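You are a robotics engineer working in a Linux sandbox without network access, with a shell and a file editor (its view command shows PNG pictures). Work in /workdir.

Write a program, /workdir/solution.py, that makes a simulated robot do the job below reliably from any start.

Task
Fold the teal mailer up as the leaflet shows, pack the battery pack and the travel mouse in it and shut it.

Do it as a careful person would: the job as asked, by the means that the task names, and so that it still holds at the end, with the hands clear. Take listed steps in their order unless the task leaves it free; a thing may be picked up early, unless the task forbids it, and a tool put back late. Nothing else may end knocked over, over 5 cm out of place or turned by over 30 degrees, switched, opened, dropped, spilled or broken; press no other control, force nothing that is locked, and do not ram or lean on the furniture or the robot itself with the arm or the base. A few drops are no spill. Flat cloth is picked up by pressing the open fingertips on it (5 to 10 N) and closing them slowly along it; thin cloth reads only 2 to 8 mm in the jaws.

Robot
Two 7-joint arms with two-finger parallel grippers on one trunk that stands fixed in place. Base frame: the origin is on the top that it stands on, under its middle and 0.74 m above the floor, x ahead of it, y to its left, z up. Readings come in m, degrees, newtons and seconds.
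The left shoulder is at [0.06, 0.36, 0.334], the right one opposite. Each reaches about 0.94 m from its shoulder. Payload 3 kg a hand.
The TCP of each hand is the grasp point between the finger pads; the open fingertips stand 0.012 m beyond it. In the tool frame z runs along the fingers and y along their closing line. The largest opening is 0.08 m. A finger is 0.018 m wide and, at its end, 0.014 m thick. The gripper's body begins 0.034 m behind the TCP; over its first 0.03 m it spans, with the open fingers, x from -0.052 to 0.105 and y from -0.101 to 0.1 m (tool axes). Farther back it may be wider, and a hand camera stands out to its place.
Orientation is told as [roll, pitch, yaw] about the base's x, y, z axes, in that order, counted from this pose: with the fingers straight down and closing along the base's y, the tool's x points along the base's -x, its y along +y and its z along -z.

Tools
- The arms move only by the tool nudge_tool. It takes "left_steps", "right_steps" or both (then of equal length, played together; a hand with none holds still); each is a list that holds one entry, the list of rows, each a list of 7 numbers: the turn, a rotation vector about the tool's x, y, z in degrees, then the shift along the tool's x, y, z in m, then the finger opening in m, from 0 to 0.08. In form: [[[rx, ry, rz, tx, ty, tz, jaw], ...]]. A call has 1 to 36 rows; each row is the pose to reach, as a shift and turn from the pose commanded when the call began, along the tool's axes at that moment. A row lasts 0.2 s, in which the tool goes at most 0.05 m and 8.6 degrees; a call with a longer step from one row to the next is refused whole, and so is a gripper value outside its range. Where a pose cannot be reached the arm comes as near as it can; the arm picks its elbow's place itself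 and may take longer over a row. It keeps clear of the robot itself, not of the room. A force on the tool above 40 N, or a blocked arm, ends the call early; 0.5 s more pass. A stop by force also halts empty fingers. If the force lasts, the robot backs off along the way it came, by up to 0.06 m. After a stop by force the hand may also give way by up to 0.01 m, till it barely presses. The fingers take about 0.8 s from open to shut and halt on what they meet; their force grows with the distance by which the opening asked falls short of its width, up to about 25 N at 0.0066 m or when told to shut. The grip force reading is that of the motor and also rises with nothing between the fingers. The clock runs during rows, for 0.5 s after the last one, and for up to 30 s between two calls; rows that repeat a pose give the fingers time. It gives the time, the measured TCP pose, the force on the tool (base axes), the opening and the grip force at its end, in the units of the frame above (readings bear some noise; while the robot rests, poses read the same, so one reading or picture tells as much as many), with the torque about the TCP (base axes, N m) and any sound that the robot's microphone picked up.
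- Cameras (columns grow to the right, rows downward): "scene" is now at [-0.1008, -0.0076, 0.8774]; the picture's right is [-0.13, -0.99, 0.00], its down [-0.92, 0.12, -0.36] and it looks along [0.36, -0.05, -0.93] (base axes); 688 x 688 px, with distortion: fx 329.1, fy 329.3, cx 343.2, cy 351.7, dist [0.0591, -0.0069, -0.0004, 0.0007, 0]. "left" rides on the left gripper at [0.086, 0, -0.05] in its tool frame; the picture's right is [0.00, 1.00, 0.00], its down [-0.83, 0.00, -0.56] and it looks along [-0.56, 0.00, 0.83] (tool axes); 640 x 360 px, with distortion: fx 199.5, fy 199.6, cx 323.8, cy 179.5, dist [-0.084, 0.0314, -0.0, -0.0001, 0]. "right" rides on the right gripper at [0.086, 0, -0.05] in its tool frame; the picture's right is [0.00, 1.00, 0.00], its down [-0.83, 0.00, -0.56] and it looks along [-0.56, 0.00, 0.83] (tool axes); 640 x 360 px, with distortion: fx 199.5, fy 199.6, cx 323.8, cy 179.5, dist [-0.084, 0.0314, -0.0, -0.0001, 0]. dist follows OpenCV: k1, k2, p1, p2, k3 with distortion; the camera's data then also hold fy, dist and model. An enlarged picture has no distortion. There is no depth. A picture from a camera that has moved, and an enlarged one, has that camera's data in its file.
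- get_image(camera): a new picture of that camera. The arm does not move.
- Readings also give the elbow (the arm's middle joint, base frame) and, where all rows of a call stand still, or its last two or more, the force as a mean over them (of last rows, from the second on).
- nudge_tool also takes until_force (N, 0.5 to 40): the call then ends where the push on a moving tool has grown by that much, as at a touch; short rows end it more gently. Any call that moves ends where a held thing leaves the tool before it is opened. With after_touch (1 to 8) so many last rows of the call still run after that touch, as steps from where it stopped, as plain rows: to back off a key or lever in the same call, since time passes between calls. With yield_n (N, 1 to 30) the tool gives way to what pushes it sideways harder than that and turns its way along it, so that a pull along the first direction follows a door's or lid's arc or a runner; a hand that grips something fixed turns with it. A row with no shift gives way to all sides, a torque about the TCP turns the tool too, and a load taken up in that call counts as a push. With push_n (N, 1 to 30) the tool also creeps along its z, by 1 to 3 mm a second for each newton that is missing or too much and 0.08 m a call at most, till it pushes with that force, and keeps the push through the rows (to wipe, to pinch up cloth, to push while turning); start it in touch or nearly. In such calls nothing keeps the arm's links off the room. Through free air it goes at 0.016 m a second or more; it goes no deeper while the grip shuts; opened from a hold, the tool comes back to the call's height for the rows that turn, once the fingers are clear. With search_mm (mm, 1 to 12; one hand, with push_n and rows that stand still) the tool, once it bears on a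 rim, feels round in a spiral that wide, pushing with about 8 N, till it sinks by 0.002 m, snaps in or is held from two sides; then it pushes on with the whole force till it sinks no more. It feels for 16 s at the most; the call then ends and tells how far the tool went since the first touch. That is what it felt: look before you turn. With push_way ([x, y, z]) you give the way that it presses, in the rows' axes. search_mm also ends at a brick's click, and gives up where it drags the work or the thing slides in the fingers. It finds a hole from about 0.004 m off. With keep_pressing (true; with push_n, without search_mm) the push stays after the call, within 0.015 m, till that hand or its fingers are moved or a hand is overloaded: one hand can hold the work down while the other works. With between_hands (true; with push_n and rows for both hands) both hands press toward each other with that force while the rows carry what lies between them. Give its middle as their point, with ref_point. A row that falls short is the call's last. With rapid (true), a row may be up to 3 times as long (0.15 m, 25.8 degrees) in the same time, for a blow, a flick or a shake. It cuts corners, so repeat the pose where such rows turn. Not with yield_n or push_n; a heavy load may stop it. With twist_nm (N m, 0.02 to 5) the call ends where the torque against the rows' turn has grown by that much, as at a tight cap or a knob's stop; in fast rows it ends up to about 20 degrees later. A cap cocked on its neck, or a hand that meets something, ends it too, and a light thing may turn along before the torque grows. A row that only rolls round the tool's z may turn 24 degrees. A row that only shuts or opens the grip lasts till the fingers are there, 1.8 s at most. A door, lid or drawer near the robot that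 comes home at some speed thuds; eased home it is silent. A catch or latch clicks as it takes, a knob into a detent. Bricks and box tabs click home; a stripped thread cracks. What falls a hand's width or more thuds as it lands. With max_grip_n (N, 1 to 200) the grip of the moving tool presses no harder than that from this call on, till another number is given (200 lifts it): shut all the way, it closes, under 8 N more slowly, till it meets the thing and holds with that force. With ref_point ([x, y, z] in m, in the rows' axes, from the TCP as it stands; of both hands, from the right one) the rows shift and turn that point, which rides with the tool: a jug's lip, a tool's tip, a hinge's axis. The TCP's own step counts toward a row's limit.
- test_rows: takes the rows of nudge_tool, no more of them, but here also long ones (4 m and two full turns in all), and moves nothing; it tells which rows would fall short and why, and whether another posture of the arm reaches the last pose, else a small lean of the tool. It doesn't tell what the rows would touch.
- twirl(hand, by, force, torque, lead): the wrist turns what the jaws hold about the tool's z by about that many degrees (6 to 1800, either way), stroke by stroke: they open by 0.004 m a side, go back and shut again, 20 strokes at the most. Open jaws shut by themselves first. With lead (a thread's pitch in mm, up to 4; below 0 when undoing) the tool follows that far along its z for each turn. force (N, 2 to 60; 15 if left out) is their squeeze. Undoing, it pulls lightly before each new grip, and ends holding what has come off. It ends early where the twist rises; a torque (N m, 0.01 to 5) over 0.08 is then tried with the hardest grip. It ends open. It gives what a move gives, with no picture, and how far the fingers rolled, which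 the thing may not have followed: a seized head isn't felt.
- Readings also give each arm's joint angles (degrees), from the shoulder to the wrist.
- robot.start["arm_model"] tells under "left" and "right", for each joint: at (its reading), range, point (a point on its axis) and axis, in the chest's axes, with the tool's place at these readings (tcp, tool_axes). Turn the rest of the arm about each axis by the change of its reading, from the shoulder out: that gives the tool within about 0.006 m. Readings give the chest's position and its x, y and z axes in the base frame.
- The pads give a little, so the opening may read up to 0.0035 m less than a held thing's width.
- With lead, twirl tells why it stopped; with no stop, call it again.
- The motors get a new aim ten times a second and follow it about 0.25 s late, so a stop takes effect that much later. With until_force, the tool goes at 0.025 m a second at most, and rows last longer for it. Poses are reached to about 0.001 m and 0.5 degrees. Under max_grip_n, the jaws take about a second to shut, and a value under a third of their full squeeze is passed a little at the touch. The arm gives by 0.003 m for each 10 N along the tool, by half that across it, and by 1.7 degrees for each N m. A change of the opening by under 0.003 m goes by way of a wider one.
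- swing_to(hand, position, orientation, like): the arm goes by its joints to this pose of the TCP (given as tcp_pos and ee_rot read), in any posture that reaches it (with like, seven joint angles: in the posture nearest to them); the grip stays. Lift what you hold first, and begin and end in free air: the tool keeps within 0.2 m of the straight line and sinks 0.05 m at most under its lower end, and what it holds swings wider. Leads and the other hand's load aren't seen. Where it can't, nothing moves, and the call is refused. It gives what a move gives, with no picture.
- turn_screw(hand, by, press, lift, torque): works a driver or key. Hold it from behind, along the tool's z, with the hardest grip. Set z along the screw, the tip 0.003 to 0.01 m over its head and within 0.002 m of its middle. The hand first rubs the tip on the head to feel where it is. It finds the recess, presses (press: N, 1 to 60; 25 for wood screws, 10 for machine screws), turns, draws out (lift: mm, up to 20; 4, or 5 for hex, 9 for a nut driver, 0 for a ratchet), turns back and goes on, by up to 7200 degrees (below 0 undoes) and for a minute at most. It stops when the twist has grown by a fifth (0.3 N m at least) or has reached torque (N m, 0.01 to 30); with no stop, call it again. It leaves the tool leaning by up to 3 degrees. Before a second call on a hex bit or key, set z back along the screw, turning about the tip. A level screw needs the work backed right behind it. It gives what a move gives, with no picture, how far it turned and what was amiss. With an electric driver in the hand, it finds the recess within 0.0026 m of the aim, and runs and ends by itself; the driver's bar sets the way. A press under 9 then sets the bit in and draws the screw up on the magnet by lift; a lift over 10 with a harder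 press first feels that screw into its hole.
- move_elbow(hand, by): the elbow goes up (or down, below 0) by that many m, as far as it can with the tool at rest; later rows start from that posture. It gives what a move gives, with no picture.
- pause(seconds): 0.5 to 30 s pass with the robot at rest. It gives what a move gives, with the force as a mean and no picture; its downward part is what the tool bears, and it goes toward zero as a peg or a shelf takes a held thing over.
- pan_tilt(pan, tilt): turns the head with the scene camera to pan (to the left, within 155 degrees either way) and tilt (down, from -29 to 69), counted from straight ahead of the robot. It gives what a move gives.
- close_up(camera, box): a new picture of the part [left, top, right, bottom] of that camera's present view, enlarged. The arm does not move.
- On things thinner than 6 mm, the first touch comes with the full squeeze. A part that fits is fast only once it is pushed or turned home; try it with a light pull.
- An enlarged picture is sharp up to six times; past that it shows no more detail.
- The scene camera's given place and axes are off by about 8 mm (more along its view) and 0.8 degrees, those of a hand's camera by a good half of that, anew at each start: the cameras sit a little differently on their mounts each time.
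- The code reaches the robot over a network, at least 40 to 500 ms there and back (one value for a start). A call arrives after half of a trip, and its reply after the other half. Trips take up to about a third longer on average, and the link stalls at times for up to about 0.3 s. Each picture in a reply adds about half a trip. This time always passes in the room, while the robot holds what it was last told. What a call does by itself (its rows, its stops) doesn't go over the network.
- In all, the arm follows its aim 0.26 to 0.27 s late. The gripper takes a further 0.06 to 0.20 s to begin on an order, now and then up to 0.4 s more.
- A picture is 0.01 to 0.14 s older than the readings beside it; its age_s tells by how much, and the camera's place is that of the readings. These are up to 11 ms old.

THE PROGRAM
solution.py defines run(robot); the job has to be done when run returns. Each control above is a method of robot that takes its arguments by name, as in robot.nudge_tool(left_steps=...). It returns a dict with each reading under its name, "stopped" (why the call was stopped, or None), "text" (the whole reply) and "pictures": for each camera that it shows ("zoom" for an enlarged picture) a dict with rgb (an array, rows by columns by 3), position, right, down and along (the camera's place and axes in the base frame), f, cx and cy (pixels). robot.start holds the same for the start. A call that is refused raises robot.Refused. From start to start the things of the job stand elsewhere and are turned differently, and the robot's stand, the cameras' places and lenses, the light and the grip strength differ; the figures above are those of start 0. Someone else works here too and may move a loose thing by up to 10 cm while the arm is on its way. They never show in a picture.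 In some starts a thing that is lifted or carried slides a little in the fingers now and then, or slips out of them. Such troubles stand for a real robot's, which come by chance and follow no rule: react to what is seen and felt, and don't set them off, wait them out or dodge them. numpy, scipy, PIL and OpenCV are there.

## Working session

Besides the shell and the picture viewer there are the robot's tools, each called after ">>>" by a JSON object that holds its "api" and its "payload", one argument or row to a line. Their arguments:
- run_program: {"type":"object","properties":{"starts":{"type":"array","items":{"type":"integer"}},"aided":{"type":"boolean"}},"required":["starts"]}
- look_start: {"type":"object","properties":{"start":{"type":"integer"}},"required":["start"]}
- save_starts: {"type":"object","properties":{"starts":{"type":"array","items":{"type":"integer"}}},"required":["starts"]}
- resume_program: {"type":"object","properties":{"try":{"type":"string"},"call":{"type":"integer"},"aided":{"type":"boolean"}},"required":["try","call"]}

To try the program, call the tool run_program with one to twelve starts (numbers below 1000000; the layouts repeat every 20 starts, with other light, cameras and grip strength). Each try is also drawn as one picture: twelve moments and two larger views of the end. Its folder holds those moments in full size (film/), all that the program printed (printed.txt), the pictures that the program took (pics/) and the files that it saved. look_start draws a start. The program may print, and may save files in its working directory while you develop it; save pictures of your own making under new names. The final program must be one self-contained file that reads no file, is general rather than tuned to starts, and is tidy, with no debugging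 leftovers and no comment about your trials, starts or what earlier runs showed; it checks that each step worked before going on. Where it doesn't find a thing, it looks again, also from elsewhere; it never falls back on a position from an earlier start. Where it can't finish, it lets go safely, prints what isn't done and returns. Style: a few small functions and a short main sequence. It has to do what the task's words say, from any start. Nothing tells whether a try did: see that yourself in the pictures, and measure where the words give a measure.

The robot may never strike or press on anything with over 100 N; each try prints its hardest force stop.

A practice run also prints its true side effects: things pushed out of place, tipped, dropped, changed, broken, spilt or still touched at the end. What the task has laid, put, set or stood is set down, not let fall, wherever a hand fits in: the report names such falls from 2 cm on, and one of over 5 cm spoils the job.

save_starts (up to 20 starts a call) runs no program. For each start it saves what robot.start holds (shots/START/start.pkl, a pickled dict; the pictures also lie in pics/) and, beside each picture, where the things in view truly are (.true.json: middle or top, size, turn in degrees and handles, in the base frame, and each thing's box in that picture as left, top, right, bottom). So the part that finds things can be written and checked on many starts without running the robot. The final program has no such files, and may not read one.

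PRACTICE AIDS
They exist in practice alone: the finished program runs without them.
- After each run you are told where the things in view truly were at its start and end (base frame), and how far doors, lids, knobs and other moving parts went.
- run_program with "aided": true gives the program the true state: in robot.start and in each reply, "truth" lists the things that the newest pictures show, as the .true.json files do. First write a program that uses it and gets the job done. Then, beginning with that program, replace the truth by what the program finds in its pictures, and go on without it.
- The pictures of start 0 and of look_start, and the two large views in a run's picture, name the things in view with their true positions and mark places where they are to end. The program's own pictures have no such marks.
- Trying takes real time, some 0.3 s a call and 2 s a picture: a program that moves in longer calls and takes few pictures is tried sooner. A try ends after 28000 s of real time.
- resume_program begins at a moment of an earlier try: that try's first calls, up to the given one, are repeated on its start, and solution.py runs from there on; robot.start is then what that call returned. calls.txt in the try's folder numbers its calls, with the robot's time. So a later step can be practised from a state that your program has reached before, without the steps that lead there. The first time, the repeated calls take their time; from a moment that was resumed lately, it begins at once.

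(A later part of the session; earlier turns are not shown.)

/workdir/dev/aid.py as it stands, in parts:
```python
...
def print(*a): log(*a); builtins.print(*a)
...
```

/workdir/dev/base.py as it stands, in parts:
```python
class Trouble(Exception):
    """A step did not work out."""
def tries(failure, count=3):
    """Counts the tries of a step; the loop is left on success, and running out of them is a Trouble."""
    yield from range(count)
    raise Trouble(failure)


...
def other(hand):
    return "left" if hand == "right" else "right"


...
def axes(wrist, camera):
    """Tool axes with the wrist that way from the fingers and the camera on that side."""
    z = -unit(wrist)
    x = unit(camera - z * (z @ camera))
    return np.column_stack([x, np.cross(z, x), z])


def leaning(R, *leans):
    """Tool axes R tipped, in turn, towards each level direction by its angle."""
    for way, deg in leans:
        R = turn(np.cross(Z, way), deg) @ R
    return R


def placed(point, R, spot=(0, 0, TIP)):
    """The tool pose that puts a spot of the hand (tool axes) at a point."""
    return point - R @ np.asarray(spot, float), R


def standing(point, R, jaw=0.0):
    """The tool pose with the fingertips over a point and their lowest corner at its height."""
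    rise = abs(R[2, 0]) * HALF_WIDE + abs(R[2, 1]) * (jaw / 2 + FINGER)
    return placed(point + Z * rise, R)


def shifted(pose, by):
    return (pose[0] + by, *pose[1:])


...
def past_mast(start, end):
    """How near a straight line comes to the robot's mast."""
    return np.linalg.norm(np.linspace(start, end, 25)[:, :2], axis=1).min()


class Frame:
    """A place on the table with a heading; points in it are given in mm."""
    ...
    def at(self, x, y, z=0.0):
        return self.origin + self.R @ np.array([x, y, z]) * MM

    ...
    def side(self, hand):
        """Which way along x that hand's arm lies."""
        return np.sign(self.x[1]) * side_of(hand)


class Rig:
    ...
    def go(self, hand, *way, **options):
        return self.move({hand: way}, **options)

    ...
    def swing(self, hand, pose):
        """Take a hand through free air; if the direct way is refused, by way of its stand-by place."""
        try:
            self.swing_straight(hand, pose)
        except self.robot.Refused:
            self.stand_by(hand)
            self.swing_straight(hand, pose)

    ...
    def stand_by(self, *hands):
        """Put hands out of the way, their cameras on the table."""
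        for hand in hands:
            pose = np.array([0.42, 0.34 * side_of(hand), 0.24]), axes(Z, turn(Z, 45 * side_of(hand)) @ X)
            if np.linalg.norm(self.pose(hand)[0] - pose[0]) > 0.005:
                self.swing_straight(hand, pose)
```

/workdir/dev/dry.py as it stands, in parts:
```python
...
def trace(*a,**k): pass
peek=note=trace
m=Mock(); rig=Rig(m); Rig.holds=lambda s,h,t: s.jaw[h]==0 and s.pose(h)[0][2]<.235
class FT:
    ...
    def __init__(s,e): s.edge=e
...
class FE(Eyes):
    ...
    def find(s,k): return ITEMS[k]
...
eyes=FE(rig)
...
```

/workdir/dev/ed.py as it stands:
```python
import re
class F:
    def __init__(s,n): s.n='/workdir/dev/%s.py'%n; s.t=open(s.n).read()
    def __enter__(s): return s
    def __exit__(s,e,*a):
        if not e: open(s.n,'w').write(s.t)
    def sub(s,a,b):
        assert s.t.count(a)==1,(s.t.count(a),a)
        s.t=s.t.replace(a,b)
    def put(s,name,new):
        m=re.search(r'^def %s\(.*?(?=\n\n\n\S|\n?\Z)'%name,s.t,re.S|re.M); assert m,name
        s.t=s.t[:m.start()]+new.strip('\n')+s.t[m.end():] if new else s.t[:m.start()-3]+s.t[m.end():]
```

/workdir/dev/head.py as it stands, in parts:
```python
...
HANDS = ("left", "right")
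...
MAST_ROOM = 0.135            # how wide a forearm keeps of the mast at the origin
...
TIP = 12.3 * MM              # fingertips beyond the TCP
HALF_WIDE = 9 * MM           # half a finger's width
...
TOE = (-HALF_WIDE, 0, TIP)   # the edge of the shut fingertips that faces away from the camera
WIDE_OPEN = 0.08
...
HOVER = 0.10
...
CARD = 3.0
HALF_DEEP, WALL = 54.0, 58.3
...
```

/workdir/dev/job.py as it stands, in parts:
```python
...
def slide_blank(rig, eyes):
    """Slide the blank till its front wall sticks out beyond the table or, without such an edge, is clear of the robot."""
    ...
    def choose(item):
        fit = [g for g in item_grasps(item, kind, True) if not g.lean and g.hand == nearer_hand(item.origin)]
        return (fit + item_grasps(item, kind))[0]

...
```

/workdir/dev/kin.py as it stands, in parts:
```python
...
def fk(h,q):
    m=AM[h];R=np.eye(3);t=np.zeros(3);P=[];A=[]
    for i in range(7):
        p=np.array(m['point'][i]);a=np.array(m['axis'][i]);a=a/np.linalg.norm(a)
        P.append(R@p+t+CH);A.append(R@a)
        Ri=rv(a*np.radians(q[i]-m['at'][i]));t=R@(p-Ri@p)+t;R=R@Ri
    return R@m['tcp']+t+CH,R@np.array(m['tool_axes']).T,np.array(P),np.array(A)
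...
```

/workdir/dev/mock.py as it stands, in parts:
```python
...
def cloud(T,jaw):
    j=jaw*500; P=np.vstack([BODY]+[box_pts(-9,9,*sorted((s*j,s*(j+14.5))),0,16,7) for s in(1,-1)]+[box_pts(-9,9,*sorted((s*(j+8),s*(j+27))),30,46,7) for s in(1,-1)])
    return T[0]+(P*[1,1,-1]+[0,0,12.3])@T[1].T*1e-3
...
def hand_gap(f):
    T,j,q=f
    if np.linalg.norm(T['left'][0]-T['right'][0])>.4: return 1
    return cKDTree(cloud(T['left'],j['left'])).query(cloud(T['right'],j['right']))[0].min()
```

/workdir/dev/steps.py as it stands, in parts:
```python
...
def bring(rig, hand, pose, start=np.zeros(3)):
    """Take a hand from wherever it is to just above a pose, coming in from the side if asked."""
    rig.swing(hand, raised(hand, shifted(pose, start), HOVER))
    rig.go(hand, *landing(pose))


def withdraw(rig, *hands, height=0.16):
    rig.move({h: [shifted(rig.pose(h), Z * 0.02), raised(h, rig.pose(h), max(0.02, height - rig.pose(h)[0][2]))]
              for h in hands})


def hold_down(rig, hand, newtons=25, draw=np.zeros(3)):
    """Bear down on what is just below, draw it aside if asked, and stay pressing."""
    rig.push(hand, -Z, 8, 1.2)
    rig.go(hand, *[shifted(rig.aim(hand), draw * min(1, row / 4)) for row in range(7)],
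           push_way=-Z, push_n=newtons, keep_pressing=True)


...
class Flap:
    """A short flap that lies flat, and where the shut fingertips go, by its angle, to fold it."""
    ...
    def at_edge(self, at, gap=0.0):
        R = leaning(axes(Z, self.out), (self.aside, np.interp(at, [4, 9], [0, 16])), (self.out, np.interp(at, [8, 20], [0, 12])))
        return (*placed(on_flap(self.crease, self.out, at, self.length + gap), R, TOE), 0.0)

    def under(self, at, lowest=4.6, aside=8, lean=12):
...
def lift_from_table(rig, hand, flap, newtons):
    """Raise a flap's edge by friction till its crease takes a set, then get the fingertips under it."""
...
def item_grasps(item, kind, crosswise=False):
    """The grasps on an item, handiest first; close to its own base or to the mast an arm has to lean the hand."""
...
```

```bash
cd /workdir; cat > /tmp/e.py <<'E'
import sys; sys.path.insert(0,'/workdir/dev')
from ed import F
with F('base') as f:
    f.sub('''straight up as the joints' ranges and the mast allow."""''','''straight up as the joints' ranges allow."""''')
    f.sub('''            points, tool = np.array([*arm["point"], arm["tcp"]]), np.array(arm["tool_axes"]).T
''','''            tcp, tool = np.array(arm["tcp"]), np.array(arm["tool_axes"]).T
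''')
    f.sub('''            for joint in range(6, -1, -1):
                points[joint:] = points[joint] + (points[joint:] - points[joint]) @ turns[joint].T
                tool = turns[joint] @ tool
            crowding = max(0.0, MAST_ROOM + 0.015 - past_mast(points[3], points[5]))
            return np.r_[(chest + points[7] - p) * 200, (tool - R).ravel() * 40, (q - wish) * weight, crowding * 100]
''','''            for point, T in zip(arm["point"][::-1], turns[::-1]):
                tcp, tool = point + T @ (tcp - point), T @ tool
            return np.r_[(chest + tcp - p) * 200, (tool - R).ravel() * 40, (q - wish) * weight]
''')
with F('steps') as f:
    f.sub('''    def __init__(self, crease, out, length, aside):
        self.crease, self.out, self.length, self.aside = crease, out, length, aside
''','''    def __init__(self, crease, out, length, aside, camera=1):
        self.crease, self.out, self.length, self.aside = crease, out, length, aside
        self.upright, self.toe = axes(Z, camera * out), (-camera * HALF_WIDE, 0, TIP)
''')
    f.sub("R = leaning(axes(Z, self.out), (self.aside, np.interp(at, [4, 9]","R = leaning(self.upright, (self.aside, np.interp(at, [4, 9]")
    f.sub("self.length + gap), R, TOE)","self.length + gap), R, self.toe)")
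    f.sub("R = leaning(axes(Z, self.out), (self.aside, np.interp(at, [20, 50]","R = leaning(self.upright, (self.aside, np.interp(at, [20, 50]")
    f.sub("return (*placed(toe, R, TOE), 0.0)","return (*placed(toe, R, self.toe), 0.0)")
    f.put('lift_front_wall','''
def lift_front_wall(rig, box, hand):
    """Bend the front wall up on the table, far enough to be gripped, while the other hand holds the floor down."""
    holder, s = other(hand), box.side(hand)
    flap = Flap(box.at(32 * s, -HALF_DEEP), -box.y, WALL, -s * box.x, camera=-1)
    press_floor(rig, box, holder, 18, 26, WIDE_OPEN, lean=18)
    rig.swing(hand, shifted(flap.at_edge(0, 12), Z * HOVER))
    lift_from_table(rig, hand, flap, 12)
    way = [flap.under(at, aside=0, lean=np.interp(at, [55, 105], [12, 28])) for at in np.linspace(36, 112, 14)]
    rig.go(hand, *way)
    trace('folded', rig, hand); peek(rig, holder)
    rig.go(hand, *way[-3:0:-2], shifted(way[1], Z * HOVER))
    withdraw(rig, holder)
    rig.stand_by(holder, hand)
''')
    f.put('press_floor','''
def press_floor(rig, box, hand, x, y, jaw, lean=0):
    """Hold the blank down with open fingers, the hand leaning towards the lid if asked."""
    bring(rig, hand, (*standing(box.at(x * box.side(hand), y, CARD), leaning(axes(Z, box.y), (box.y, lean))), jaw))
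    hold_down(rig, hand)
''')
with F('job') as f:
    f.sub('''slide_blank(rig, eyes), "left")''','''slide_blank(rig, eyes), "right")''')
    f.sub('''            return "left"''','''            return "right"''')
    f.sub("eyes.table.edge - 0.343 - x, -0.075 - y, 0]), 0.025","eyes.table.edge - 0.345 - x, -y, 0]), 0.02")
    f.sub("else np.array([eyes.table.edge - 0.26, -0.025, 0])","else X * (eyes.table.edge - 0.26)")
    f.sub('''    item = eyes.find(kind)
    for _ in tries(f"the {kind.name} could not be taken", 6):
        grasp = choose(item)
''','''    item, missed = eyes.find(kind), 0
    for _ in tries(f"the {kind.name} could not be taken", 7):
        grasps = choose(item)
        if not grasps:
            raise Trouble(f"the {kind.name} lies out of reach")
        grasp = grasps[missed // 2 % len(grasps)]
''')
    f.sub('''                    return close, grasp._replace(pose=pose)
''','''                    return close, grasp._replace(pose=pose)
            missed += 1
''')
    f.sub("lambda item: item_grasps(item, kind)[0])","lambda item: item_grasps(item, kind))")
    f.sub("return (fit + item_grasps(item, kind))[0]","return fit or item_grasps(item, kind)")
E
python /tmp/e.py; cat > dev/d8.py <<'E'
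import mock
rig.stand_by(*HANDS); m.frames=[]
for yaw,y in ((-90,0),(-74,.015)):
    box=Frame((.255,y),yaw); m.frames=[]; lift_front_wall(rig,box,'right')
    for i,(T,j,q) in enumerate(m.frames):
        h='right'; P=mock.cloud(T[h],j[h]); J=mock.fk(h,q[h])[2]; A=np.linspace(J[3],J[5],12)
        def md(P): return np.hypot(P[:,0],P[:,1]).min()-.058
        if i%8==6 and T[h][0][2]<.2: print(i,T[h][0].round(3),'hand %.0f arm %.0f'%(md(P)*1e3,(md(A)-.055)*1e3),q[h].round(),q['left'].round(),'gap %.0f'%(1e3*mock.hand_gap((T,j,q))))
E
python dev/dry.py dev/d8.py; python dev/dry.py dev/d7.py 6 | grep -A1 -E "  shift|^drag|^lift"
```

```text
30 [ 0.122 -0.032  0.019] hand 13 arm 46 [  79.   17.   -0.  164.   -0.   -1. -101.] [  53.   22.    2.  143.   31.   28. -154.] gap 30
38 [ 0.127 -0.032  0.014] hand 19 arm 49 [  78.   19.   -0.  164.   -0.   -2. -101.] [  53.   22.    2.  143.   31.   28. -154.] gap 26
46 [ 0.131 -0.032  0.013] hand 22 arm 50 [  78.   19.   -0.  163.   -1.   -2. -102.] [  53.   22.    2.  143.   31.   28. -154.] gap 24
54 [ 0.131 -0.032  0.017] hand 22 arm 51 [  78.   18.   -0.  164.   -1.   -1. -102.] [  53.   22.    2.  143.   31.   28. -154.] gap 23
62 [ 0.132 -0.029  0.021] hand 22 arm 24 [ 84.  17.  -5. 156.  -3.  20. -98.] [  53.   22.    2.  143.   31.   28. -154.] gap 12
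70 [ 0.132 -0.029  0.031] hand -10 arm 7 [ 98.  16. -17. 155. -21.  26. -76.] [  53.   22.    2.  143.   31.   28. -154.] gap 26
78 [ 0.144 -0.029  0.051] hand 2 arm 16 [ 98.  12. -18. 155. -22.  29. -78.] [  53.   22.    2.  143.   31.   28. -154.] gap 20
86 [ 0.127 -0.032  0.019] hand -17 arm 51 [113.  21. -36. 161. -49.  -1. -53.] [  53.   22.    2.  143.   31.   28. -154.] gap 35
94 [ 0.157 -0.032  0.047] hand 12 arm 77 [106.  13. -36. 162. -49.   5. -60.] [  53.   22.    2.  143.   31.   28. -154.] gap 23
102 [ 0.195 -0.032  0.055] hand -3 arm 64 [122.  16. -52. 158. -74.  13. -35.] [  53.   22.    2.  143.   31.   28. -154.] gap 21
110 [ 0.148 -0.032  0.04 ] hand 3 arm 70 [109.  15. -36. 162. -48.   3. -58.] [  53.   22.    2.  143.   31.   28. -154.] gap 25
118 [ 0.148 -0.032  0.14 ] hand 3 arm 65 [107. -14. -35. 166. -43.  29. -68.] [  55.    4.   -2.  146.   22.   43. -145.] gap 24
30 [ 0.136 -0.053  0.019] hand 35 arm 66 [  76.   16.    0.  167.    0.   -3. -120.] [  52.   20.    3.  148.   43.   24. -151.] gap 30
38 [ 0.141 -0.051  0.014] hand 41 arm 68 [  75.   18.   -0.  166.   -0.   -4. -120.] [  52.   20.    3.  148.   43.   24. -151.] gap 26
46 [ 0.144 -0.05   0.013] hand 44 arm 69 [  75.   18.   -0.  166.   -1.   -4. -121.] [  52.   20.    3.  148.   43.   24. -151.] gap 24
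54 [ 0.145 -0.05   0.017] hand 44 arm 69 [  75.   17.   -0.  166.   -1.   -3. -121.] [  52.   20.    3.  148.   43.   24. -151.] gap 23
62 [ 0.144 -0.047  0.021] hand 28 arm 38 [  94.   16.  -16.  160.   -6.   16. -112.] [  52.   20.    3.  148.   43.   24. -151.] gap 12
70 [ 0.145 -0.046  0.031] hand -19 arm 28 [115.  16. -34. 160. -27.  18. -86.] [  52.   20.    3.  148.   43.   24. -151.] gap 26
78 [ 0.156 -0.043  0.051] hand -8 arm 34 [115.  12. -37. 160. -29.  22. -88.] [  52.   20.    3.  148.   43.   24. -151.] gap 20
86 [ 0.141 -0.051  0.019] hand 13 arm 52 [123.  26. -48. 165. -43. -13. -74.] [  52.   20.    3.  148.   43.   24. -151.] gap 35
94 [ 0.169 -0.043  0.047] hand 33 arm 87 [118.  17. -51. 165. -47.  -5. -79.] [  52.   20.    3.  148.   43.   24. -151.] gap 23
102 [ 0.206 -0.032  0.055] hand 21 arm 45 [144.  37. -70. 165. -42. -16. -72.] [  52.   20.    3.  148.   43.   24. -151.] gap 22
110 [ 0.161 -0.045  0.04 ] hand 26 arm 78 [120.  19. -51. 165. -47.  -7. -77.] [  52.   20.    3.  148.   43.   24. -151.] gap 25
118 [ 0.161 -0.045  0.14 ] hand 26 arm 99 [125. -24. -61. 167. -64.  34. -74.] [  54.   -0.   -3.  153.   28.   38. -136.] gap 24
  shift travel mouse right 20 [ 0.391 -0.325  0.   ]
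shift_item      leaflet 61 mast 53 t  29 n12 | r err0 q4<159 q5 -0..69 q6 29..46 q7 -132..48 ey0.36 gap175
drag            leaflet 188 mast 117 t  51 n19 | l err0 q4<159 q5 0..42 q6 44..59 q7 -132..41 ey0.36 gap134
drag            leaflet 161 mast 160 t  71 n25 | l err0 q4<159 q5 0..39 q6 44..60 q7 -132..33 ey0.36 gap180
lift_front_wall leaflet 154 mast -6 t 116 n42 | l err0 q4<159 q5 0..46 q6 23..46 q7 -149..-130 ey0.36 | r err87 q4<173 q5 -46..77 q6 -17..46 q7 -177..-86 ey0.37 gap12
carry           leaflet 188 mast 78 t 125 n47 | r err0 q4<165 q5 -4..-0 q6 6..9 q7 -60..-38 ey0.24 gap1000
--
  shift battery pack right 20 [ 0.383 -0.441  0.   ]
shift_item      leaflet 77 mast 293 t 618 n239 | r err0 q4<169 q5 -0..22 q6 23..46 q7 -132..12 ey0.41 gap1000
```

```bash
cd /workdir; ls; ls dev; wc -l dev/head.py dev/base.py dev/vision.py dev/items.py dev/steps.py dev/job.py dev/aid.py; cat dev/mk.sh; ls runs | tail -20
```

```text
__pycache__
dev
pics
runs
shots
show_true.py
solution.py
start0
aid.py
base.py
calls.sh
crop.py
d1.py
d2.py
d3.py
d4.py
d5.py
d6.py
d7.py
d8.py
dry.py
e1.py
e2.py
ed.py
end.sh
fing.py
head.py
items.py
job.py
job_072.py
kin.py
lib0.py
lint.py
mk.sh
mock.py
mont.py
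parts.py
parts_old3.py
pr.sh
r.py
r_full.py
rect.npy
rect.py
show.sh
sol_072.py
steps.py
steps_072.py
steps_old1.py
steps_old2.py
steps_old3.py
t1.py
top.py
v1.py
v10.py
v11.py
v12.py
v13.py
v14.py
v15.py
v16.py
v17.py
v18.py
v19.py
v2.py
v3.py
v4.py
v5.py
v6.py
v7.py
v8.py
v9.py
vhead.py
vision.py
vt.py
x1.py
x2.py
   53 dev/head.py
  249 dev/base.py
  234 dev/vision.py
  160 dev/items.py
  620 dev/steps.py
  321 dev/job.py
   77 dev/aid.py
 1714 total
cd /workdir; cat dev/head.py dev/base.py dev/vision.py dev/items.py dev/steps.py dev/job.py dev/aid.py > solution.py; python dev/lint.py $1
070_start2
070_start4
070_start5
070_start7
070_start8
071_start20
071_start23
071_start24
071_start25
071_start29
071_start32
071_start33
071_start35
071_start36
071_start39
072_start29
073_start26
074_start26
074_start34
075_start34
```

```bash
cd /workdir; cat dev/head.py dev/base.py
```

```text
"""Fold the teal mailer, pack the battery pack and the travel mouse in it, and shut it."""
import re
from collections import namedtuple

import cv2
import numpy as np
from scipy.optimize import least_squares, minimize
from scipy.spatial.transform import Rotation

X, Y, Z = np.eye(3)
MM = 0.001

# The robot, in m.
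HANDS = ("left", "right")
SHOULDER = {"left": np.array([0.06, 0.36, 0.334]), "right": np.array([0.06, -0.36, 0.334])}
NEAREST = 0.325              # a wrist any closer to its own base than this is cramped
MAST_ROOM = 0.135            # how wide a forearm keeps of the mast at the origin
FINGERS_DOWN = np.diag([-1.0, 1.0, -1.0])
TIP = 12.3 * MM              # fingertips beyond the TCP
HALF_WIDE = 9 * MM           # half a finger's width
FINGER = 14 * MM             # a finger's thickness
TOE = (-HALF_WIDE, 0, TIP)   # the edge of the shut fingertips that faces away from the camera
WIDE_OPEN = 0.08
GIVE = np.array([0.15, 0.15, 0.3]) * MM    # how far the arm gives per newton, in tool axes
HOVER = 0.10
PIVOT = np.array([0.37, -0.04, 0.0])       # where the blank is turned round
SWEEP = 0.285                              # and the room that this takes

# The mailer, in mm: x along its length, y towards the lid, from the middle of its floor.
CARD = 3.0
HALF_DEEP, WALL = 54.0, 58.3
EAR_CREASE, EAR = 87.5, 50.3
SIDE_CREASE, OUTER, WALL_TOP, INNER = 90.7, 59.3, 6.5, 57.8
RIM = OUTER + CARD           # height of the finished side walls
HINGE = 60.2                 # height of the lid's crease once the back wall is up
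LID, LID_END = 105.0, 217.0  # the lid's depth; the way from the back wall's crease to the tuck's end
WING_CREASE = 80.0

# What is to be packed, in mm: its size, how high over the table it is gripped, and its place along the mailer.
Kind = namedtuple("Kind", "name length width height low place")
BATTERY, MOUSE = Kind("battery pack", 54, 32, 16, 6.5, 33), Kind("travel mouse", 87, 52, 26, 9, -22)
Grasp = namedtuple("Grasp", "hand pose width lean")

# The pictures.
TEAL = 0.08                  # card is at least this much more cyan than red, for its brightness
MOUNT_ERROR = np.array([0.008, 0.008, 0.008, 0.005, 0.005, 0.005])
CELL = 0.004
TABLE_GRID = np.moveaxis(np.mgrid[-0.06:0.66:CELL, -0.66:0.66:CELL, 0:1][..., 0], 0, 2)
BENCH = np.s_[40:115, 70:290]              # the cells of that grid in front of the robot
Edges = namedtuple("Edges", "view owner marks across level weight")
Colours = namedtuple("Colours", "wood foreign orange pale")


class Trouble(Exception):
    """A step did not work out."""


def tries(failure, count=3):
    """Counts the tries of a step; the loop is left on success, and running out of them is a Trouble."""
    yield from range(count)
    raise Trouble(failure)


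def sin(deg):
    return np.sin(np.radians(deg))


def cos(deg):
    return np.cos(np.radians(deg))


def unit(v):
    return np.asarray(v, float) / np.linalg.norm(v)


def unit_rows(a):
    return a / np.maximum(np.linalg.norm(a, axis=1, keepdims=True), 1e-9)


def distance(a, b):
    return np.linalg.norm((a - b)[:2])


def turn(axis, deg):
    return Rotation.from_rotvec(unit(axis) * np.radians(deg)).as_matrix()


def heading(v):
    return np.degrees(np.arctan2(v[1], v[0]))


def wrap(deg, middle=0.0):
    return (deg - middle + 180) % 360 - 180 + middle


def other(hand):
    return "left" if hand == "right" else "right"


def side_of(hand):
    return 1 if hand == "left" else -1


def nearer_hand(point):
    return "left" if point[1] > 0 else "right"


def axes(wrist, camera):
    """Tool axes with the wrist that way from the fingers and the camera on that side."""
    z = -unit(wrist)
    x = unit(camera - z * (z @ camera))
    return np.column_stack([x, np.cross(z, x), z])


def leaning(R, *leans):
    """Tool axes R tipped, in turn, towards each level direction by its angle."""
    for way, deg in leans:
        R = turn(np.cross(Z, way), deg) @ R
    return R


def placed(point, R, spot=(0, 0, TIP)):
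    """The tool pose that puts a spot of the hand (tool axes) at a point."""
    return point - R @ np.asarray(spot, float), R


def standing(point, R, jaw=0.0):
    """The tool pose with the fingertips over a point and their lowest corner at its height."""
    rise = abs(R[2, 0]) * HALF_WIDE + abs(R[2, 1]) * (jaw / 2 + FINGER)
    return placed(point + Z * rise, R)


def shifted(pose, by):
    return (pose[0] + by, *pose[1:])


def wrist_roll(hand, point, camera):
    """The last joint's angle for an upright hand at a point with its camera on that side."""
    return wrap(side_of(hand) * (heading(-camera) - heading(point - SHOULDER[hand])), -45)


def past_mast(start, end):
    """How near a straight line comes to the robot's mast."""
    return np.linalg.norm(np.linspace(start, end, 25)[:, :2], axis=1).min()


class Frame:
    """A place on the table with a heading; points in it are given in mm."""

    def __init__(self, origin, yaw):
        self.origin = np.array([origin[0], origin[1], 0.0])
        self.yaw = yaw
        self.R = turn(Z, yaw)
        self.x, self.y = self.R[:, 0], self.R[:, 1]

    def at(self, x, y, z=0.0):
        return self.origin + self.R @ np.array([x, y, z]) * MM

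    def local(self, point):
        return (point - self.origin) @ self.R / MM

    def side(self, hand):
        """Which way along x that hand's arm lies."""
        return np.sign(self.x[1]) * side_of(hand)


class Rig:
    """The robot, moved by poses in the base frame: (position, axes) or (position, axes, jaw)."""

    def __init__(self, robot):
        self.robot = robot
        self.now = robot.start
        self.told = {}
        self.jaw = {h: float(np.clip(self.gap(h), 0, WIDE_OPEN)) for h in HANDS}
        self.settle(*HANDS)

    def pose(self, hand):
        R = Rotation.from_euler("xyz", self.now[hand + "_ee_rot"], degrees=True).as_matrix()
        return np.array(self.now[hand + "_tcp_pos"]), R @ FINGERS_DOWN

    def force(self, hand):
        return np.array(self.now[hand + "_contact_force"])

    def gap(self, hand):
        return self.now[hand + "_finger_gap"]

    def holds(self, hand, thickness):
        """Whether the jaws have shut on something about that many mm thick."""
        return self.jaw[hand] == 0 and abs(self.gap(hand) / MM - thickness) < min(6.0, 0.6 * thickness)

    def settle(self, *hands):
        for hand in hands:
            self.told[hand] = self.pose(hand)

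    def aim(self, hand):
        """The commanded pose; after a push it is worked out from how far the arm has given."""
        p, R = self.pose(hand)
        return self.told.get(hand) or (p - R @ (GIVE * (R.T @ self.force(hand))), R)

    def rows(self, hand, way, step, spin):
        (p, R), jaw, rows = self.aim(hand), self.jaw[hand], []
        for pose in way:
            q, Q = pose[:2]
            jaw = pose[2] if len(pose) > 2 else jaw
            twist = Rotation.from_matrix(R.T @ Q).as_rotvec()
            need = max(np.linalg.norm(q - p) / step, np.degrees(np.linalg.norm(twist)) / spin)
            count = max(1, int(np.ceil(need - 1e-6)))
            for part in np.arange(1, count + 1) / count:
                rows.append((p + (q - p) * part, R @ Rotation.from_rotvec(twist * part).as_matrix(), jaw))
            p, R = q, Q
        return rows

    def move(self, ways, step=0.03, spin=8.0, push_way=None, carrying=False, **options):
        """Lead each hand through its poses; tells whether they got through without a stop."""
        paths = {hand: self.rows(hand, way, step, spin) for hand, way in ways.items()}
        length, first, load = max(map(len, paths.values())), 0, sum(map(self.gap, ways))
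        while first < length:
            call, ends = dict(options), {}
            for hand, path in paths.items():
                p, R = self.aim(hand)
                part = [path[min(i, len(path) - 1)] for i in range(first, min(first + 36, length))]
                call[hand + "_steps"] = [[[*Rotation.from_matrix(R.T @ Q).as_rotvec(degrees=True).tolist(),
                                           *(R.T @ (q - p)).tolist(), float(jaw)] for q, Q, jaw in part]]
                ends[hand] = part[-1]
                if push_way is not None:
                    call["push_way"] = (R.T @ push_way).tolist()
            self.now = self.robot.nudge_tool(**call)
            for hand, (q, Q, self.jaw[hand]) in ends.items():
                if "push_n" in options:
                    self.told.pop(hand, None)
                elif hand in self.told:
                    self.told[hand] = q, Q
                elif np.linalg.norm(self.force(hand)) < 2.5:
                    self.settle(hand)
            first += 36
            if self.now["stopped"] or "out of reach" in self.now["text"]:
                self.settle(*self.told)
                # What only slides in the jaws is reported as lost too; then the move goes on.
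                slid = re.search(r"row (\d+).*left the tool", self.now["stopped"] or "")
                if not slid or carrying and sum(map(self.gap, ways)) < 0.6 * load:
                    return False
                first += max(1, int(slid[1]) - 2) - 36
        return True

    def go(self, hand, *way, **options):
        return self.move({hand: way}, **options)

    def grip(self, hand, jaw, **options):
        return self.go(hand, (*self.aim(hand), jaw), **options)

    def push(self, hand, way, newtons, seconds=1.4, **options):
        return self.go(hand, *[self.aim(hand)] * round(seconds / 0.2), push_way=way, push_n=newtons, **options)

    def wait(self, seconds):
        self.now = self.robot.pause(seconds=seconds)

    def posture(self, hand, p, R):
        """Joint angles for a pose with the elbow as nearly straight up as the joints' ranges allow."""
        arm = self.robot.start["arm_model"][hand]
        chest, (low, high) = np.array(self.robot.start["chest position"]), np.array(arm["range"]).T
        low[2], high[2] = -72, 69
        bearing = heading(p - SHOULDER[hand]) * side_of(hand)
        wish, weight = np.array([-bearing, 20, 0, 150, 0, 20, 0]), np.array([3, 1, 3, 0, 1, 1, 0]) / 100

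        def miss(q):
            tcp, tool = np.array(arm["tcp"]), np.array(arm["tool_axes"]).T
            turns = Rotation.from_rotvec(np.array(arm["axis"]) * (q - arm["at"])[:, None], degrees=True).as_matrix()
            for point, T in zip(arm["point"][::-1], turns[::-1]):
                tcp, tool = point + T @ (tcp - point), T @ tool
            return np.r_[(chest + tcp - p) * 200, (tool - R).ravel() * 40, (q - wish) * weight]

        guesses = [wish + [0, 0, 0, 0, wrist, 0, wrap(wrist_roll(hand, p, R[:, 0]) - wrist, -45)] for wrist in (0, 80, -80)]
        fits = [least_squares(miss, np.clip(q, low + 9, high - 9), bounds=(low + 8, high - 5), max_nfev=50) for q in guesses]
        return min(fits, key=lambda fit: fit.cost).x

    def swing(self, hand, pose):
        """Take a hand through free air; if the direct way is refused, by way of its stand-by place."""
        try:
            self.swing_straight(hand, pose)
        except self.robot.Refused:
            self.stand_by(hand)
            self.swing_straight(hand, pose)

    def swing_straight(self, hand, pose):
        p, R = pose[:2]
        rpy, like = Rotation.from_matrix(R @ FINGERS_DOWN).as_euler("xyz", degrees=True), self.posture(hand, p, R)
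        for _ in range(2):
            self.now = self.robot.swing_to(hand=hand, position=p.tolist(), orientation=rpy.tolist(), like=like.tolist())
            self.settle(hand)
            if self.now["stopped"]:
                self.settle(*self.told)
            elif np.abs(self.now[hand + "_joint angles"] - like).max() < 45:
                return
        if self.now["stopped"]:
            raise Trouble(f"the {hand} arm met something on its way")

    def stand_by(self, *hands):
        """Put hands out of the way, their cameras on the table."""
        for hand in hands:
            pose = np.array([0.42, 0.34 * side_of(hand), 0.24]), axes(Z, turn(Z, 45 * side_of(hand)) @ X)
            if np.linalg.norm(self.pose(hand)[0] - pose[0]) > 0.005:
                self.swing_straight(hand, pose)
```

```bash
cd /workdir; cat dev/job.py
```

```text
def pick(rig, eyes, kind, choose):
    """Take an item, looking at it again from close by; gives its place and the grasp."""
    item, missed = eyes.find(kind), 0
    for _ in tries(f"the {kind.name} could not be taken", 7):
        grasps = choose(item)
        if not grasps:
            raise Trouble(f"the {kind.name} lies out of reach")
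        grasp = grasps[missed // 2 % len(grasps)]
        hand, back = grasp.hand, -grasp.pose[1][:, 2]
        rig.swing(hand, shifted(grasp.pose, back * HOVER))
        rig.go(hand, (*shifted(grasp.pose, back * 0.06), WIDE_OPEN), *[shifted(grasp.pose, back * 0.036)] * 3)
        match, close = spot_item(eyes.view(hand), kind, eyes.table)
        twist = wrap(2 * (close.yaw - item.yaw)) / 2
        note('close', kind, match, close)
        below = match > 0.5 and distance(close.origin, item.origin) < 0.018 and abs(twist) < 15
        if below:
            pose = close.origin + turn(Z, twist) @ (grasp.pose[0] - item.origin), turn(Z, twist) @ grasp.pose[1]
            if rig.go(hand, *[shifted(pose, back * height * MM) for height in (34, 22, 13, 6, 0)]):
                rig.grip(hand, 0.0)
                trace('item', rig, hand)
                if rig.holds(hand, grasp.width):
                    return close, grasp._replace(pose=pose)
            missed += 1
        leave_item(rig, hand)
        item = close if match > 0.7 and not below else eyes.find(kind)


def clear_work_area(rig, eyes):
    """Move aside each item that the blank would sweep as it is turned."""
    box, middle = eyes.mailer.frame(), PIVOT if eyes.table.free_edge else X * (eyes.table.edge - 0.26)
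    for kind, second in ((BATTERY, MOUSE), (MOUSE, BATTERY)):
        reach = SWEEP + kind.length * MM / 2
        for attempt in tries(f"the {kind.name} could not be moved aside", 4):
            if distance(eyes.find(kind).origin, middle) > reach - 0.02 * (attempt > 0):
                break
            keep_off, neighbours = [(middle, reach), (box.at(-180, 0), 0.1), (box.at(180, 0), 0.1)], [eyes.find(second).origin]
            item, grasp = pick(rig, eyes, kind, lambda item: item_grasps(item, kind))
            radii = NEAREST + 0.008, np.clip(distance(item.origin, SHOULDER[grasp.hand]), 0.28, 0.315)
            goal = free_spot(grasp.hand, kind, eyes.table, item.origin, item.origin, keep_off, neighbours, radii)
            shift_item(rig, item, grasp, goal)


def slide_blank(rig, eyes):
    """Slide the blank till its front wall sticks out beyond the table or, without such an edge, is clear of the robot."""
    for _ in tries("the blank could not be slid into place", 8):
        box = eyes.look("front wall")
        x, y, _ = box.at(0, -HALF_DEEP)
        if eyes.table.free_edge:
            by, slack, gain = np.array([eyes.table.edge + 0.011 - x, np.clip(y, -0.07, 0.07) - y, 0]), 0.06, 1.3
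        else:
            by, slack, gain = np.array([eyes.table.edge - 0.345 - x, -y, 0]), 0.02, 1.05
        if -0.03 < by[0] < 0.012 and abs(by[1]) < slack:
            return box
        drag(rig, box, by * min(gain, 0.14 / np.linalg.norm(by)))


def bend_over_edge(rig, eyes):
    """Bend the front wall up at the table's edge; gives the hand that then holds it."""
    for _ in tries("the front wall could not be gripped"):
        box = slide_blank(rig, eyes)
        hand = nearer_hand(box.at(0, -350))
        if raise_front_wall(rig, box, hand):
            eyes.mailer["front wall"] = 60
            return hand
        let_go(rig, hand)
        rig.stand_by(hand)


def bend_on_table(rig, eyes):
    """Bend the front wall up on the table; gives the hand that is to take it."""
    for _ in tries("the front wall could not be lifted", 5):
        lift_front_wall(rig, slide_blank(rig, eyes), "right")
        eyes.mailer["front wall"] = 60
        eyes.look("front wall")
        if eyes.mailer["front wall"] > 50:
            return "right"


def move_mailer(rig, eyes, hand, camera, goal):
    """Carry the mailer by its front wall, which that hand may be holding already, till it is seen at a goal."""
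    grasp = by_front_wall(camera)
    for _ in tries("the mailer could not be carried to its place", 4):
        box = eyes.mailer.frame()
        if rig.holds(hand, CARD) or take(rig, hand, grasp(box)):
            carry(rig, hand, grasp, box, goal)
            eyes.mailer.put(goal)
        let_go(rig, hand)
        rig.stand_by(hand)
        box = eyes.look("front wall")
        if distance(box.origin, goal.origin) < 0.014 and abs(wrap(box.yaw - goal.yaw)) < 6:
            return


def hold_blank(rig, eyes, hand):
    """Hold the blank down by a side flap or, where that lies too near the arm's base, by the lid."""
    press_floor(rig, eyes.mailer.frame(), hand, *((146, 34) if eyes.table.free_edge else (70, 172)), WIDE_OPEN)


def fold_front_wall(rig, eyes):
    """Bend the front wall up, bring the blank to the work place by it, and crease it to stand upright."""
    hand = bend_over_edge(rig, eyes) if eyes.table.free_edge else bend_on_table(rig, eyes)
    move_mailer(rig, eyes, hand, eyes.mailer.frame().side(hand), work_place(eyes.table, "right"))
    hold_blank(rig, eyes, "left")
    for _ in tries("the front wall did not stay up"):
        crease_front_wall(rig, eyes.mailer.frame(), "right")
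        eyes.look("front wall")
        if eyes.mailer["front wall"] > 80:
            return
        hold_down(rig, "left")


def fold_ears(rig, eyes, hand):
    """Fold in the two ears at that hand's end, while the other hand holds the blank down."""
    mailer, front, back = eyes.mailer, f"{hand} front ear", f"{hand} back ear"
    for _ in tries(f"the {hand} ears did not stay folded", 5):
        if mailer[front] < 76:
            fold_front_ear(rig, mailer.frame(), hand)
            mailer[front] = 86
        if mailer[back] < 76:
            fold_back_ear(rig, mailer.frame(), hand, eyes.table.free_edge)
            mailer[back] = 86
        withdraw(rig, hand)
        rig.stand_by(hand)
        eyes.look(front, back)
        if min(mailer[front], mailer[back]) >= 76:
            return withdraw(rig, other(hand))
        hold_down(rig, other(hand))


def fold_all_ears(rig, eyes):
    fold_ears(rig, eyes, "right")
    rig.stand_by("left")
    eyes.look()
    move_mailer(rig, eyes, "right", 1, work_place(eyes.table, "left"))
    hold_blank(rig, eyes, "right")
    fold_ears(rig, eyes, "left")


def bend_side_flap(rig, eyes, hand):
    """Bend a side flap up far enough to get a finger under it, while the other hand holds the mailer by a wall."""
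    name = f"{hand} outer wall"
    for _ in tries(f"the {hand} side flap did not stay raised"):
        crease_side_flap(rig, eyes.mailer.frame(), hand)
        eyes.mailer[name] = 41
        eyes.look(name)
        if eyes.mailer[name] > 27:
            return


def raise_back_wall(rig, eyes):
    """Raise the back wall with the left hand; the right one ends up keeping it there."""
    for _ in tries("the back wall could not be raised"):
        box = eyes.mailer.frame()
        press_floor(rig, box, "right", 187, -8, 0.036)
        if not eyes.table.free_edge and eyes.mailer["back wall"] < 18:
            crease_back_wall(rig, box, "left")
            eyes.mailer["back wall"] = 29
            box = eyes.look("back wall")
        if raise_lid(rig, box, "left", eyes.mailer["back wall"]):
            rig.push("left", -Z, 7, keep_pressing=True)
            rig.go("right", *[shifted(rig.pose("right"), Z * height) for height in (0.01, 0.07)], step=0.016)
            eyes.mailer.expect({"back wall": 92, "lid": 7, "tuck": -8})
            pin_back_wall(rig, eyes.look(), "left")
            eyes.mailer.expect({"back wall": 84, "lid": -5, "tuck": 0, "right back ear": 100})
            eyes.look("back wall")
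            if 76 < eyes.mailer["back wall"] < 96:
                return
        let_go(rig, "left")
        rise(rig, "right", box.side("right") * box.x * 0.025 - box.y * 0.02)
        rig.stand_by(*HANDS)
        eyes.look("back wall", "lid")


def close_side(rig, eyes, hand, holder=None):
    """Raise a side's outer wall, roll its inner wall over the ears and press the tabs home."""
    roll_side_wall(rig, eyes.mailer.frame(), hand)
    eyes.mailer.expect({f"{hand} outer wall": 90, f"{hand} wall top": 87, f"{hand} inner wall": 58})
    pinch_side_wall(rig, eyes.look(), hand)
    eyes.mailer.expect({f"{hand} wall top": 71, f"{hand} inner wall": 109})
    seat_tabs(rig, eyes.look(), hand, holder)
    eyes.mailer.lock({f"{hand} {panel}": 90 for panel in ("front ear", "back ear", "outer wall", "wall top", "inner wall")})


def build_left_side(rig, eyes):
    for _ in tries("the front wall could not be gripped"):
        if take(rig, "right", by_front_wall(1)(eyes.look())):
            break
        let_go(rig, "right")
    eyes.mailer["front wall"] = 88
    bend_side_flap(rig, eyes, "left")
    if eyes.table.free_edge:
        let_go(rig, "right")
        eyes.look()
    else:
        place = work_place(eyes.table, "left")
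        move_mailer(rig, eyes, "right", 1, Frame(place.origin + Y * 0.11, place.yaw))
    raise_back_wall(rig, eyes)
    close_side(rig, eyes, "left", "right")
    box = eyes.mailer.frame()
    rise(rig, "right", box.side("right") * box.x * 0.025 - box.y * 0.02)
    rig.stand_by("right")


def build_right_side(rig, eyes):
    """The left hand, still at its finished wall, turns the mailer by it and then holds it down."""
    grasp, goal = by_side_wall("left"), work_place(eyes.table)
    eyes.mailer["right back ear"] = 86
    for _ in tries("the mailer could not be carried to its place", 4):
        rig.go("left", (*shifted(rig.pose("left"), Z * 0.008), 0.04))
        box = eyes.look()
        rig.go("left", grasp(box), step=0.012)
        rig.grip("left", 0.0)
        carry(rig, "left", grasp, box, goal)
        eyes.mailer.put(goal)
        box = eyes.look()
        if rig.holds("left", 9.3) and distance(box.origin, goal.origin) < 0.014 and abs(wrap(box.yaw - goal.yaw)) < 6:
            break
    bend_side_flap(rig, eyes, "right")
    hold_wall_top(rig, eyes.mailer.frame(), "left")
    box = eyes.look()
    close_side(rig, eyes, "right")
    eyes.mailer.lock({"front wall": 88, "back wall": 87})
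    rise(rig, "left", Y * 0.025)
    rig.stand_by("left")
    rig.go("right", (*shifted(rig.pose("right"), Z * 0.008), 0.03), step=0.012)
    rise(rig, "right", -box.y * 0.005)
    rig.stand_by("right")


def pack(rig, eyes, kind, *waiting):
    """Put an item in; one that can't be taken upright by its long sides is first shifted beside the mailer."""
    def choose(item):
        fit = [g for g in item_grasps(item, kind, True) if not g.lean and g.hand == nearer_hand(item.origin)]
        return fit or item_grasps(item, kind)

    for _ in tries(f"the {kind.name} could not be packed", 7):
        box = eyes.look()
        if eyes.is_packed(kind):
            return
        neighbours = [eyes.find(second).origin for second in waiting]
        item, grasp = pick(rig, eyes, kind, choose)
        if grasp.lean or grasp.width != kind.width:
            goal = free_spot(grasp.hand, kind, eyes.table, item.origin, box.origin, [(box.origin, 0.21)], neighbours)
            shift_item(rig, item, grasp, goal)
        else:
            lay_in(rig, eyes.look(), grasp, kind)


def fold_lid_flaps(rig, eyes, hand, with_tuck):
    """Fold the wing at that hand's end, after the tuck if asked, while the other hand holds the front wall."""
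    holder, wing, mailer = other(hand), f"{hand} wing", eyes.mailer
    for _ in tries(f"the lid's {hand} flaps did not stay folded", 4):
        box = eyes.look("lid", wing, "tuck")
        tuck_due, wing_due = with_tuck and mailer["tuck"] < 30, mailer[wing] < 87
        if not tuck_due and not wing_due:
            return
        way = out_from_under_lid(box, holder)
        rig.swing(holder, way[-1])
        rig.go(holder, *way[::-1], step=0.012)
        rig.grip(holder, 0.0)
        trace('grip', rig, holder)
        if rig.holds(holder, CARD):
            rig.push(holder, -Z, 12, keep_pressing=True)
            if tuck_due:
                crease_tuck(rig, box, hand, mailer["lid"], mailer["tuck"])
                mailer["tuck"] = 45
            if wing_due:
                fold_wing(rig, box, hand)
                mailer[wing] = 94
            rig.stand_by(hand)
        rig.grip(holder, WIDE_OPEN)
        rig.go(holder, *way, step=0.012)
        rig.stand_by(holder)


def shut(rig, eyes):
    for _ in tries("the lid did not stay shut"):
        shut_lid(rig, eyes.mailer.frame(), "right")
        rig.stand_by(*HANDS)
        eyes.mailer.expect({"lid": 90, "tuck": 88})
        eyes.look("lid")
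        if 84 < eyes.mailer["lid"] < 106:
            return


def give_up(rig):
    """Set down what is held, open both hands and take them away."""
    for hand in HANDS:
        if rig.jaw[hand] == 0 and rig.gap(hand) > 0.02:
            p, R = rig.pose(hand)
            rig.go(hand, (np.r_[p[:2], 0.018], R), step=0.005, until_force=5)
        rig.grip(hand, 0.07)
        rise(rig, hand, np.zeros(3))


STAGES = (("finding the mailer", lambda rig, eyes: eyes.survey()),
          ("clearing the work area", clear_work_area),
          ("the front wall", fold_front_wall),
          ("the ears", fold_all_ears),
          ("the back wall and the left side", build_left_side),
          ("the right side", build_right_side),
          ("packing the battery pack", lambda rig, eyes: pack(rig, eyes, BATTERY, MOUSE)),
          ("packing the travel mouse", lambda rig, eyes: pack(rig, eyes, MOUSE)),
          ("the left wing", lambda rig, eyes: fold_lid_flaps(rig, eyes, "left", False)),
          ("the tuck and the right wing", lambda rig, eyes: fold_lid_flaps(rig, eyes, "right", True)),
          ("shutting the lid", shut))


def run(robot):
    rig = Rig(robot)
    eyes = Eyes(rig)
    for index, (_, stage) in enumerate(STAGES):
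        try:
            stage(rig, eyes)
        except (Trouble, robot.Refused) as trouble:
            give_up(rig)
            print(f"Stopped: {trouble}. Not done: {', '.join(name for name, _ in STAGES[index:])}.")
            return
    print("The mailer is folded, packed and shut.")
```

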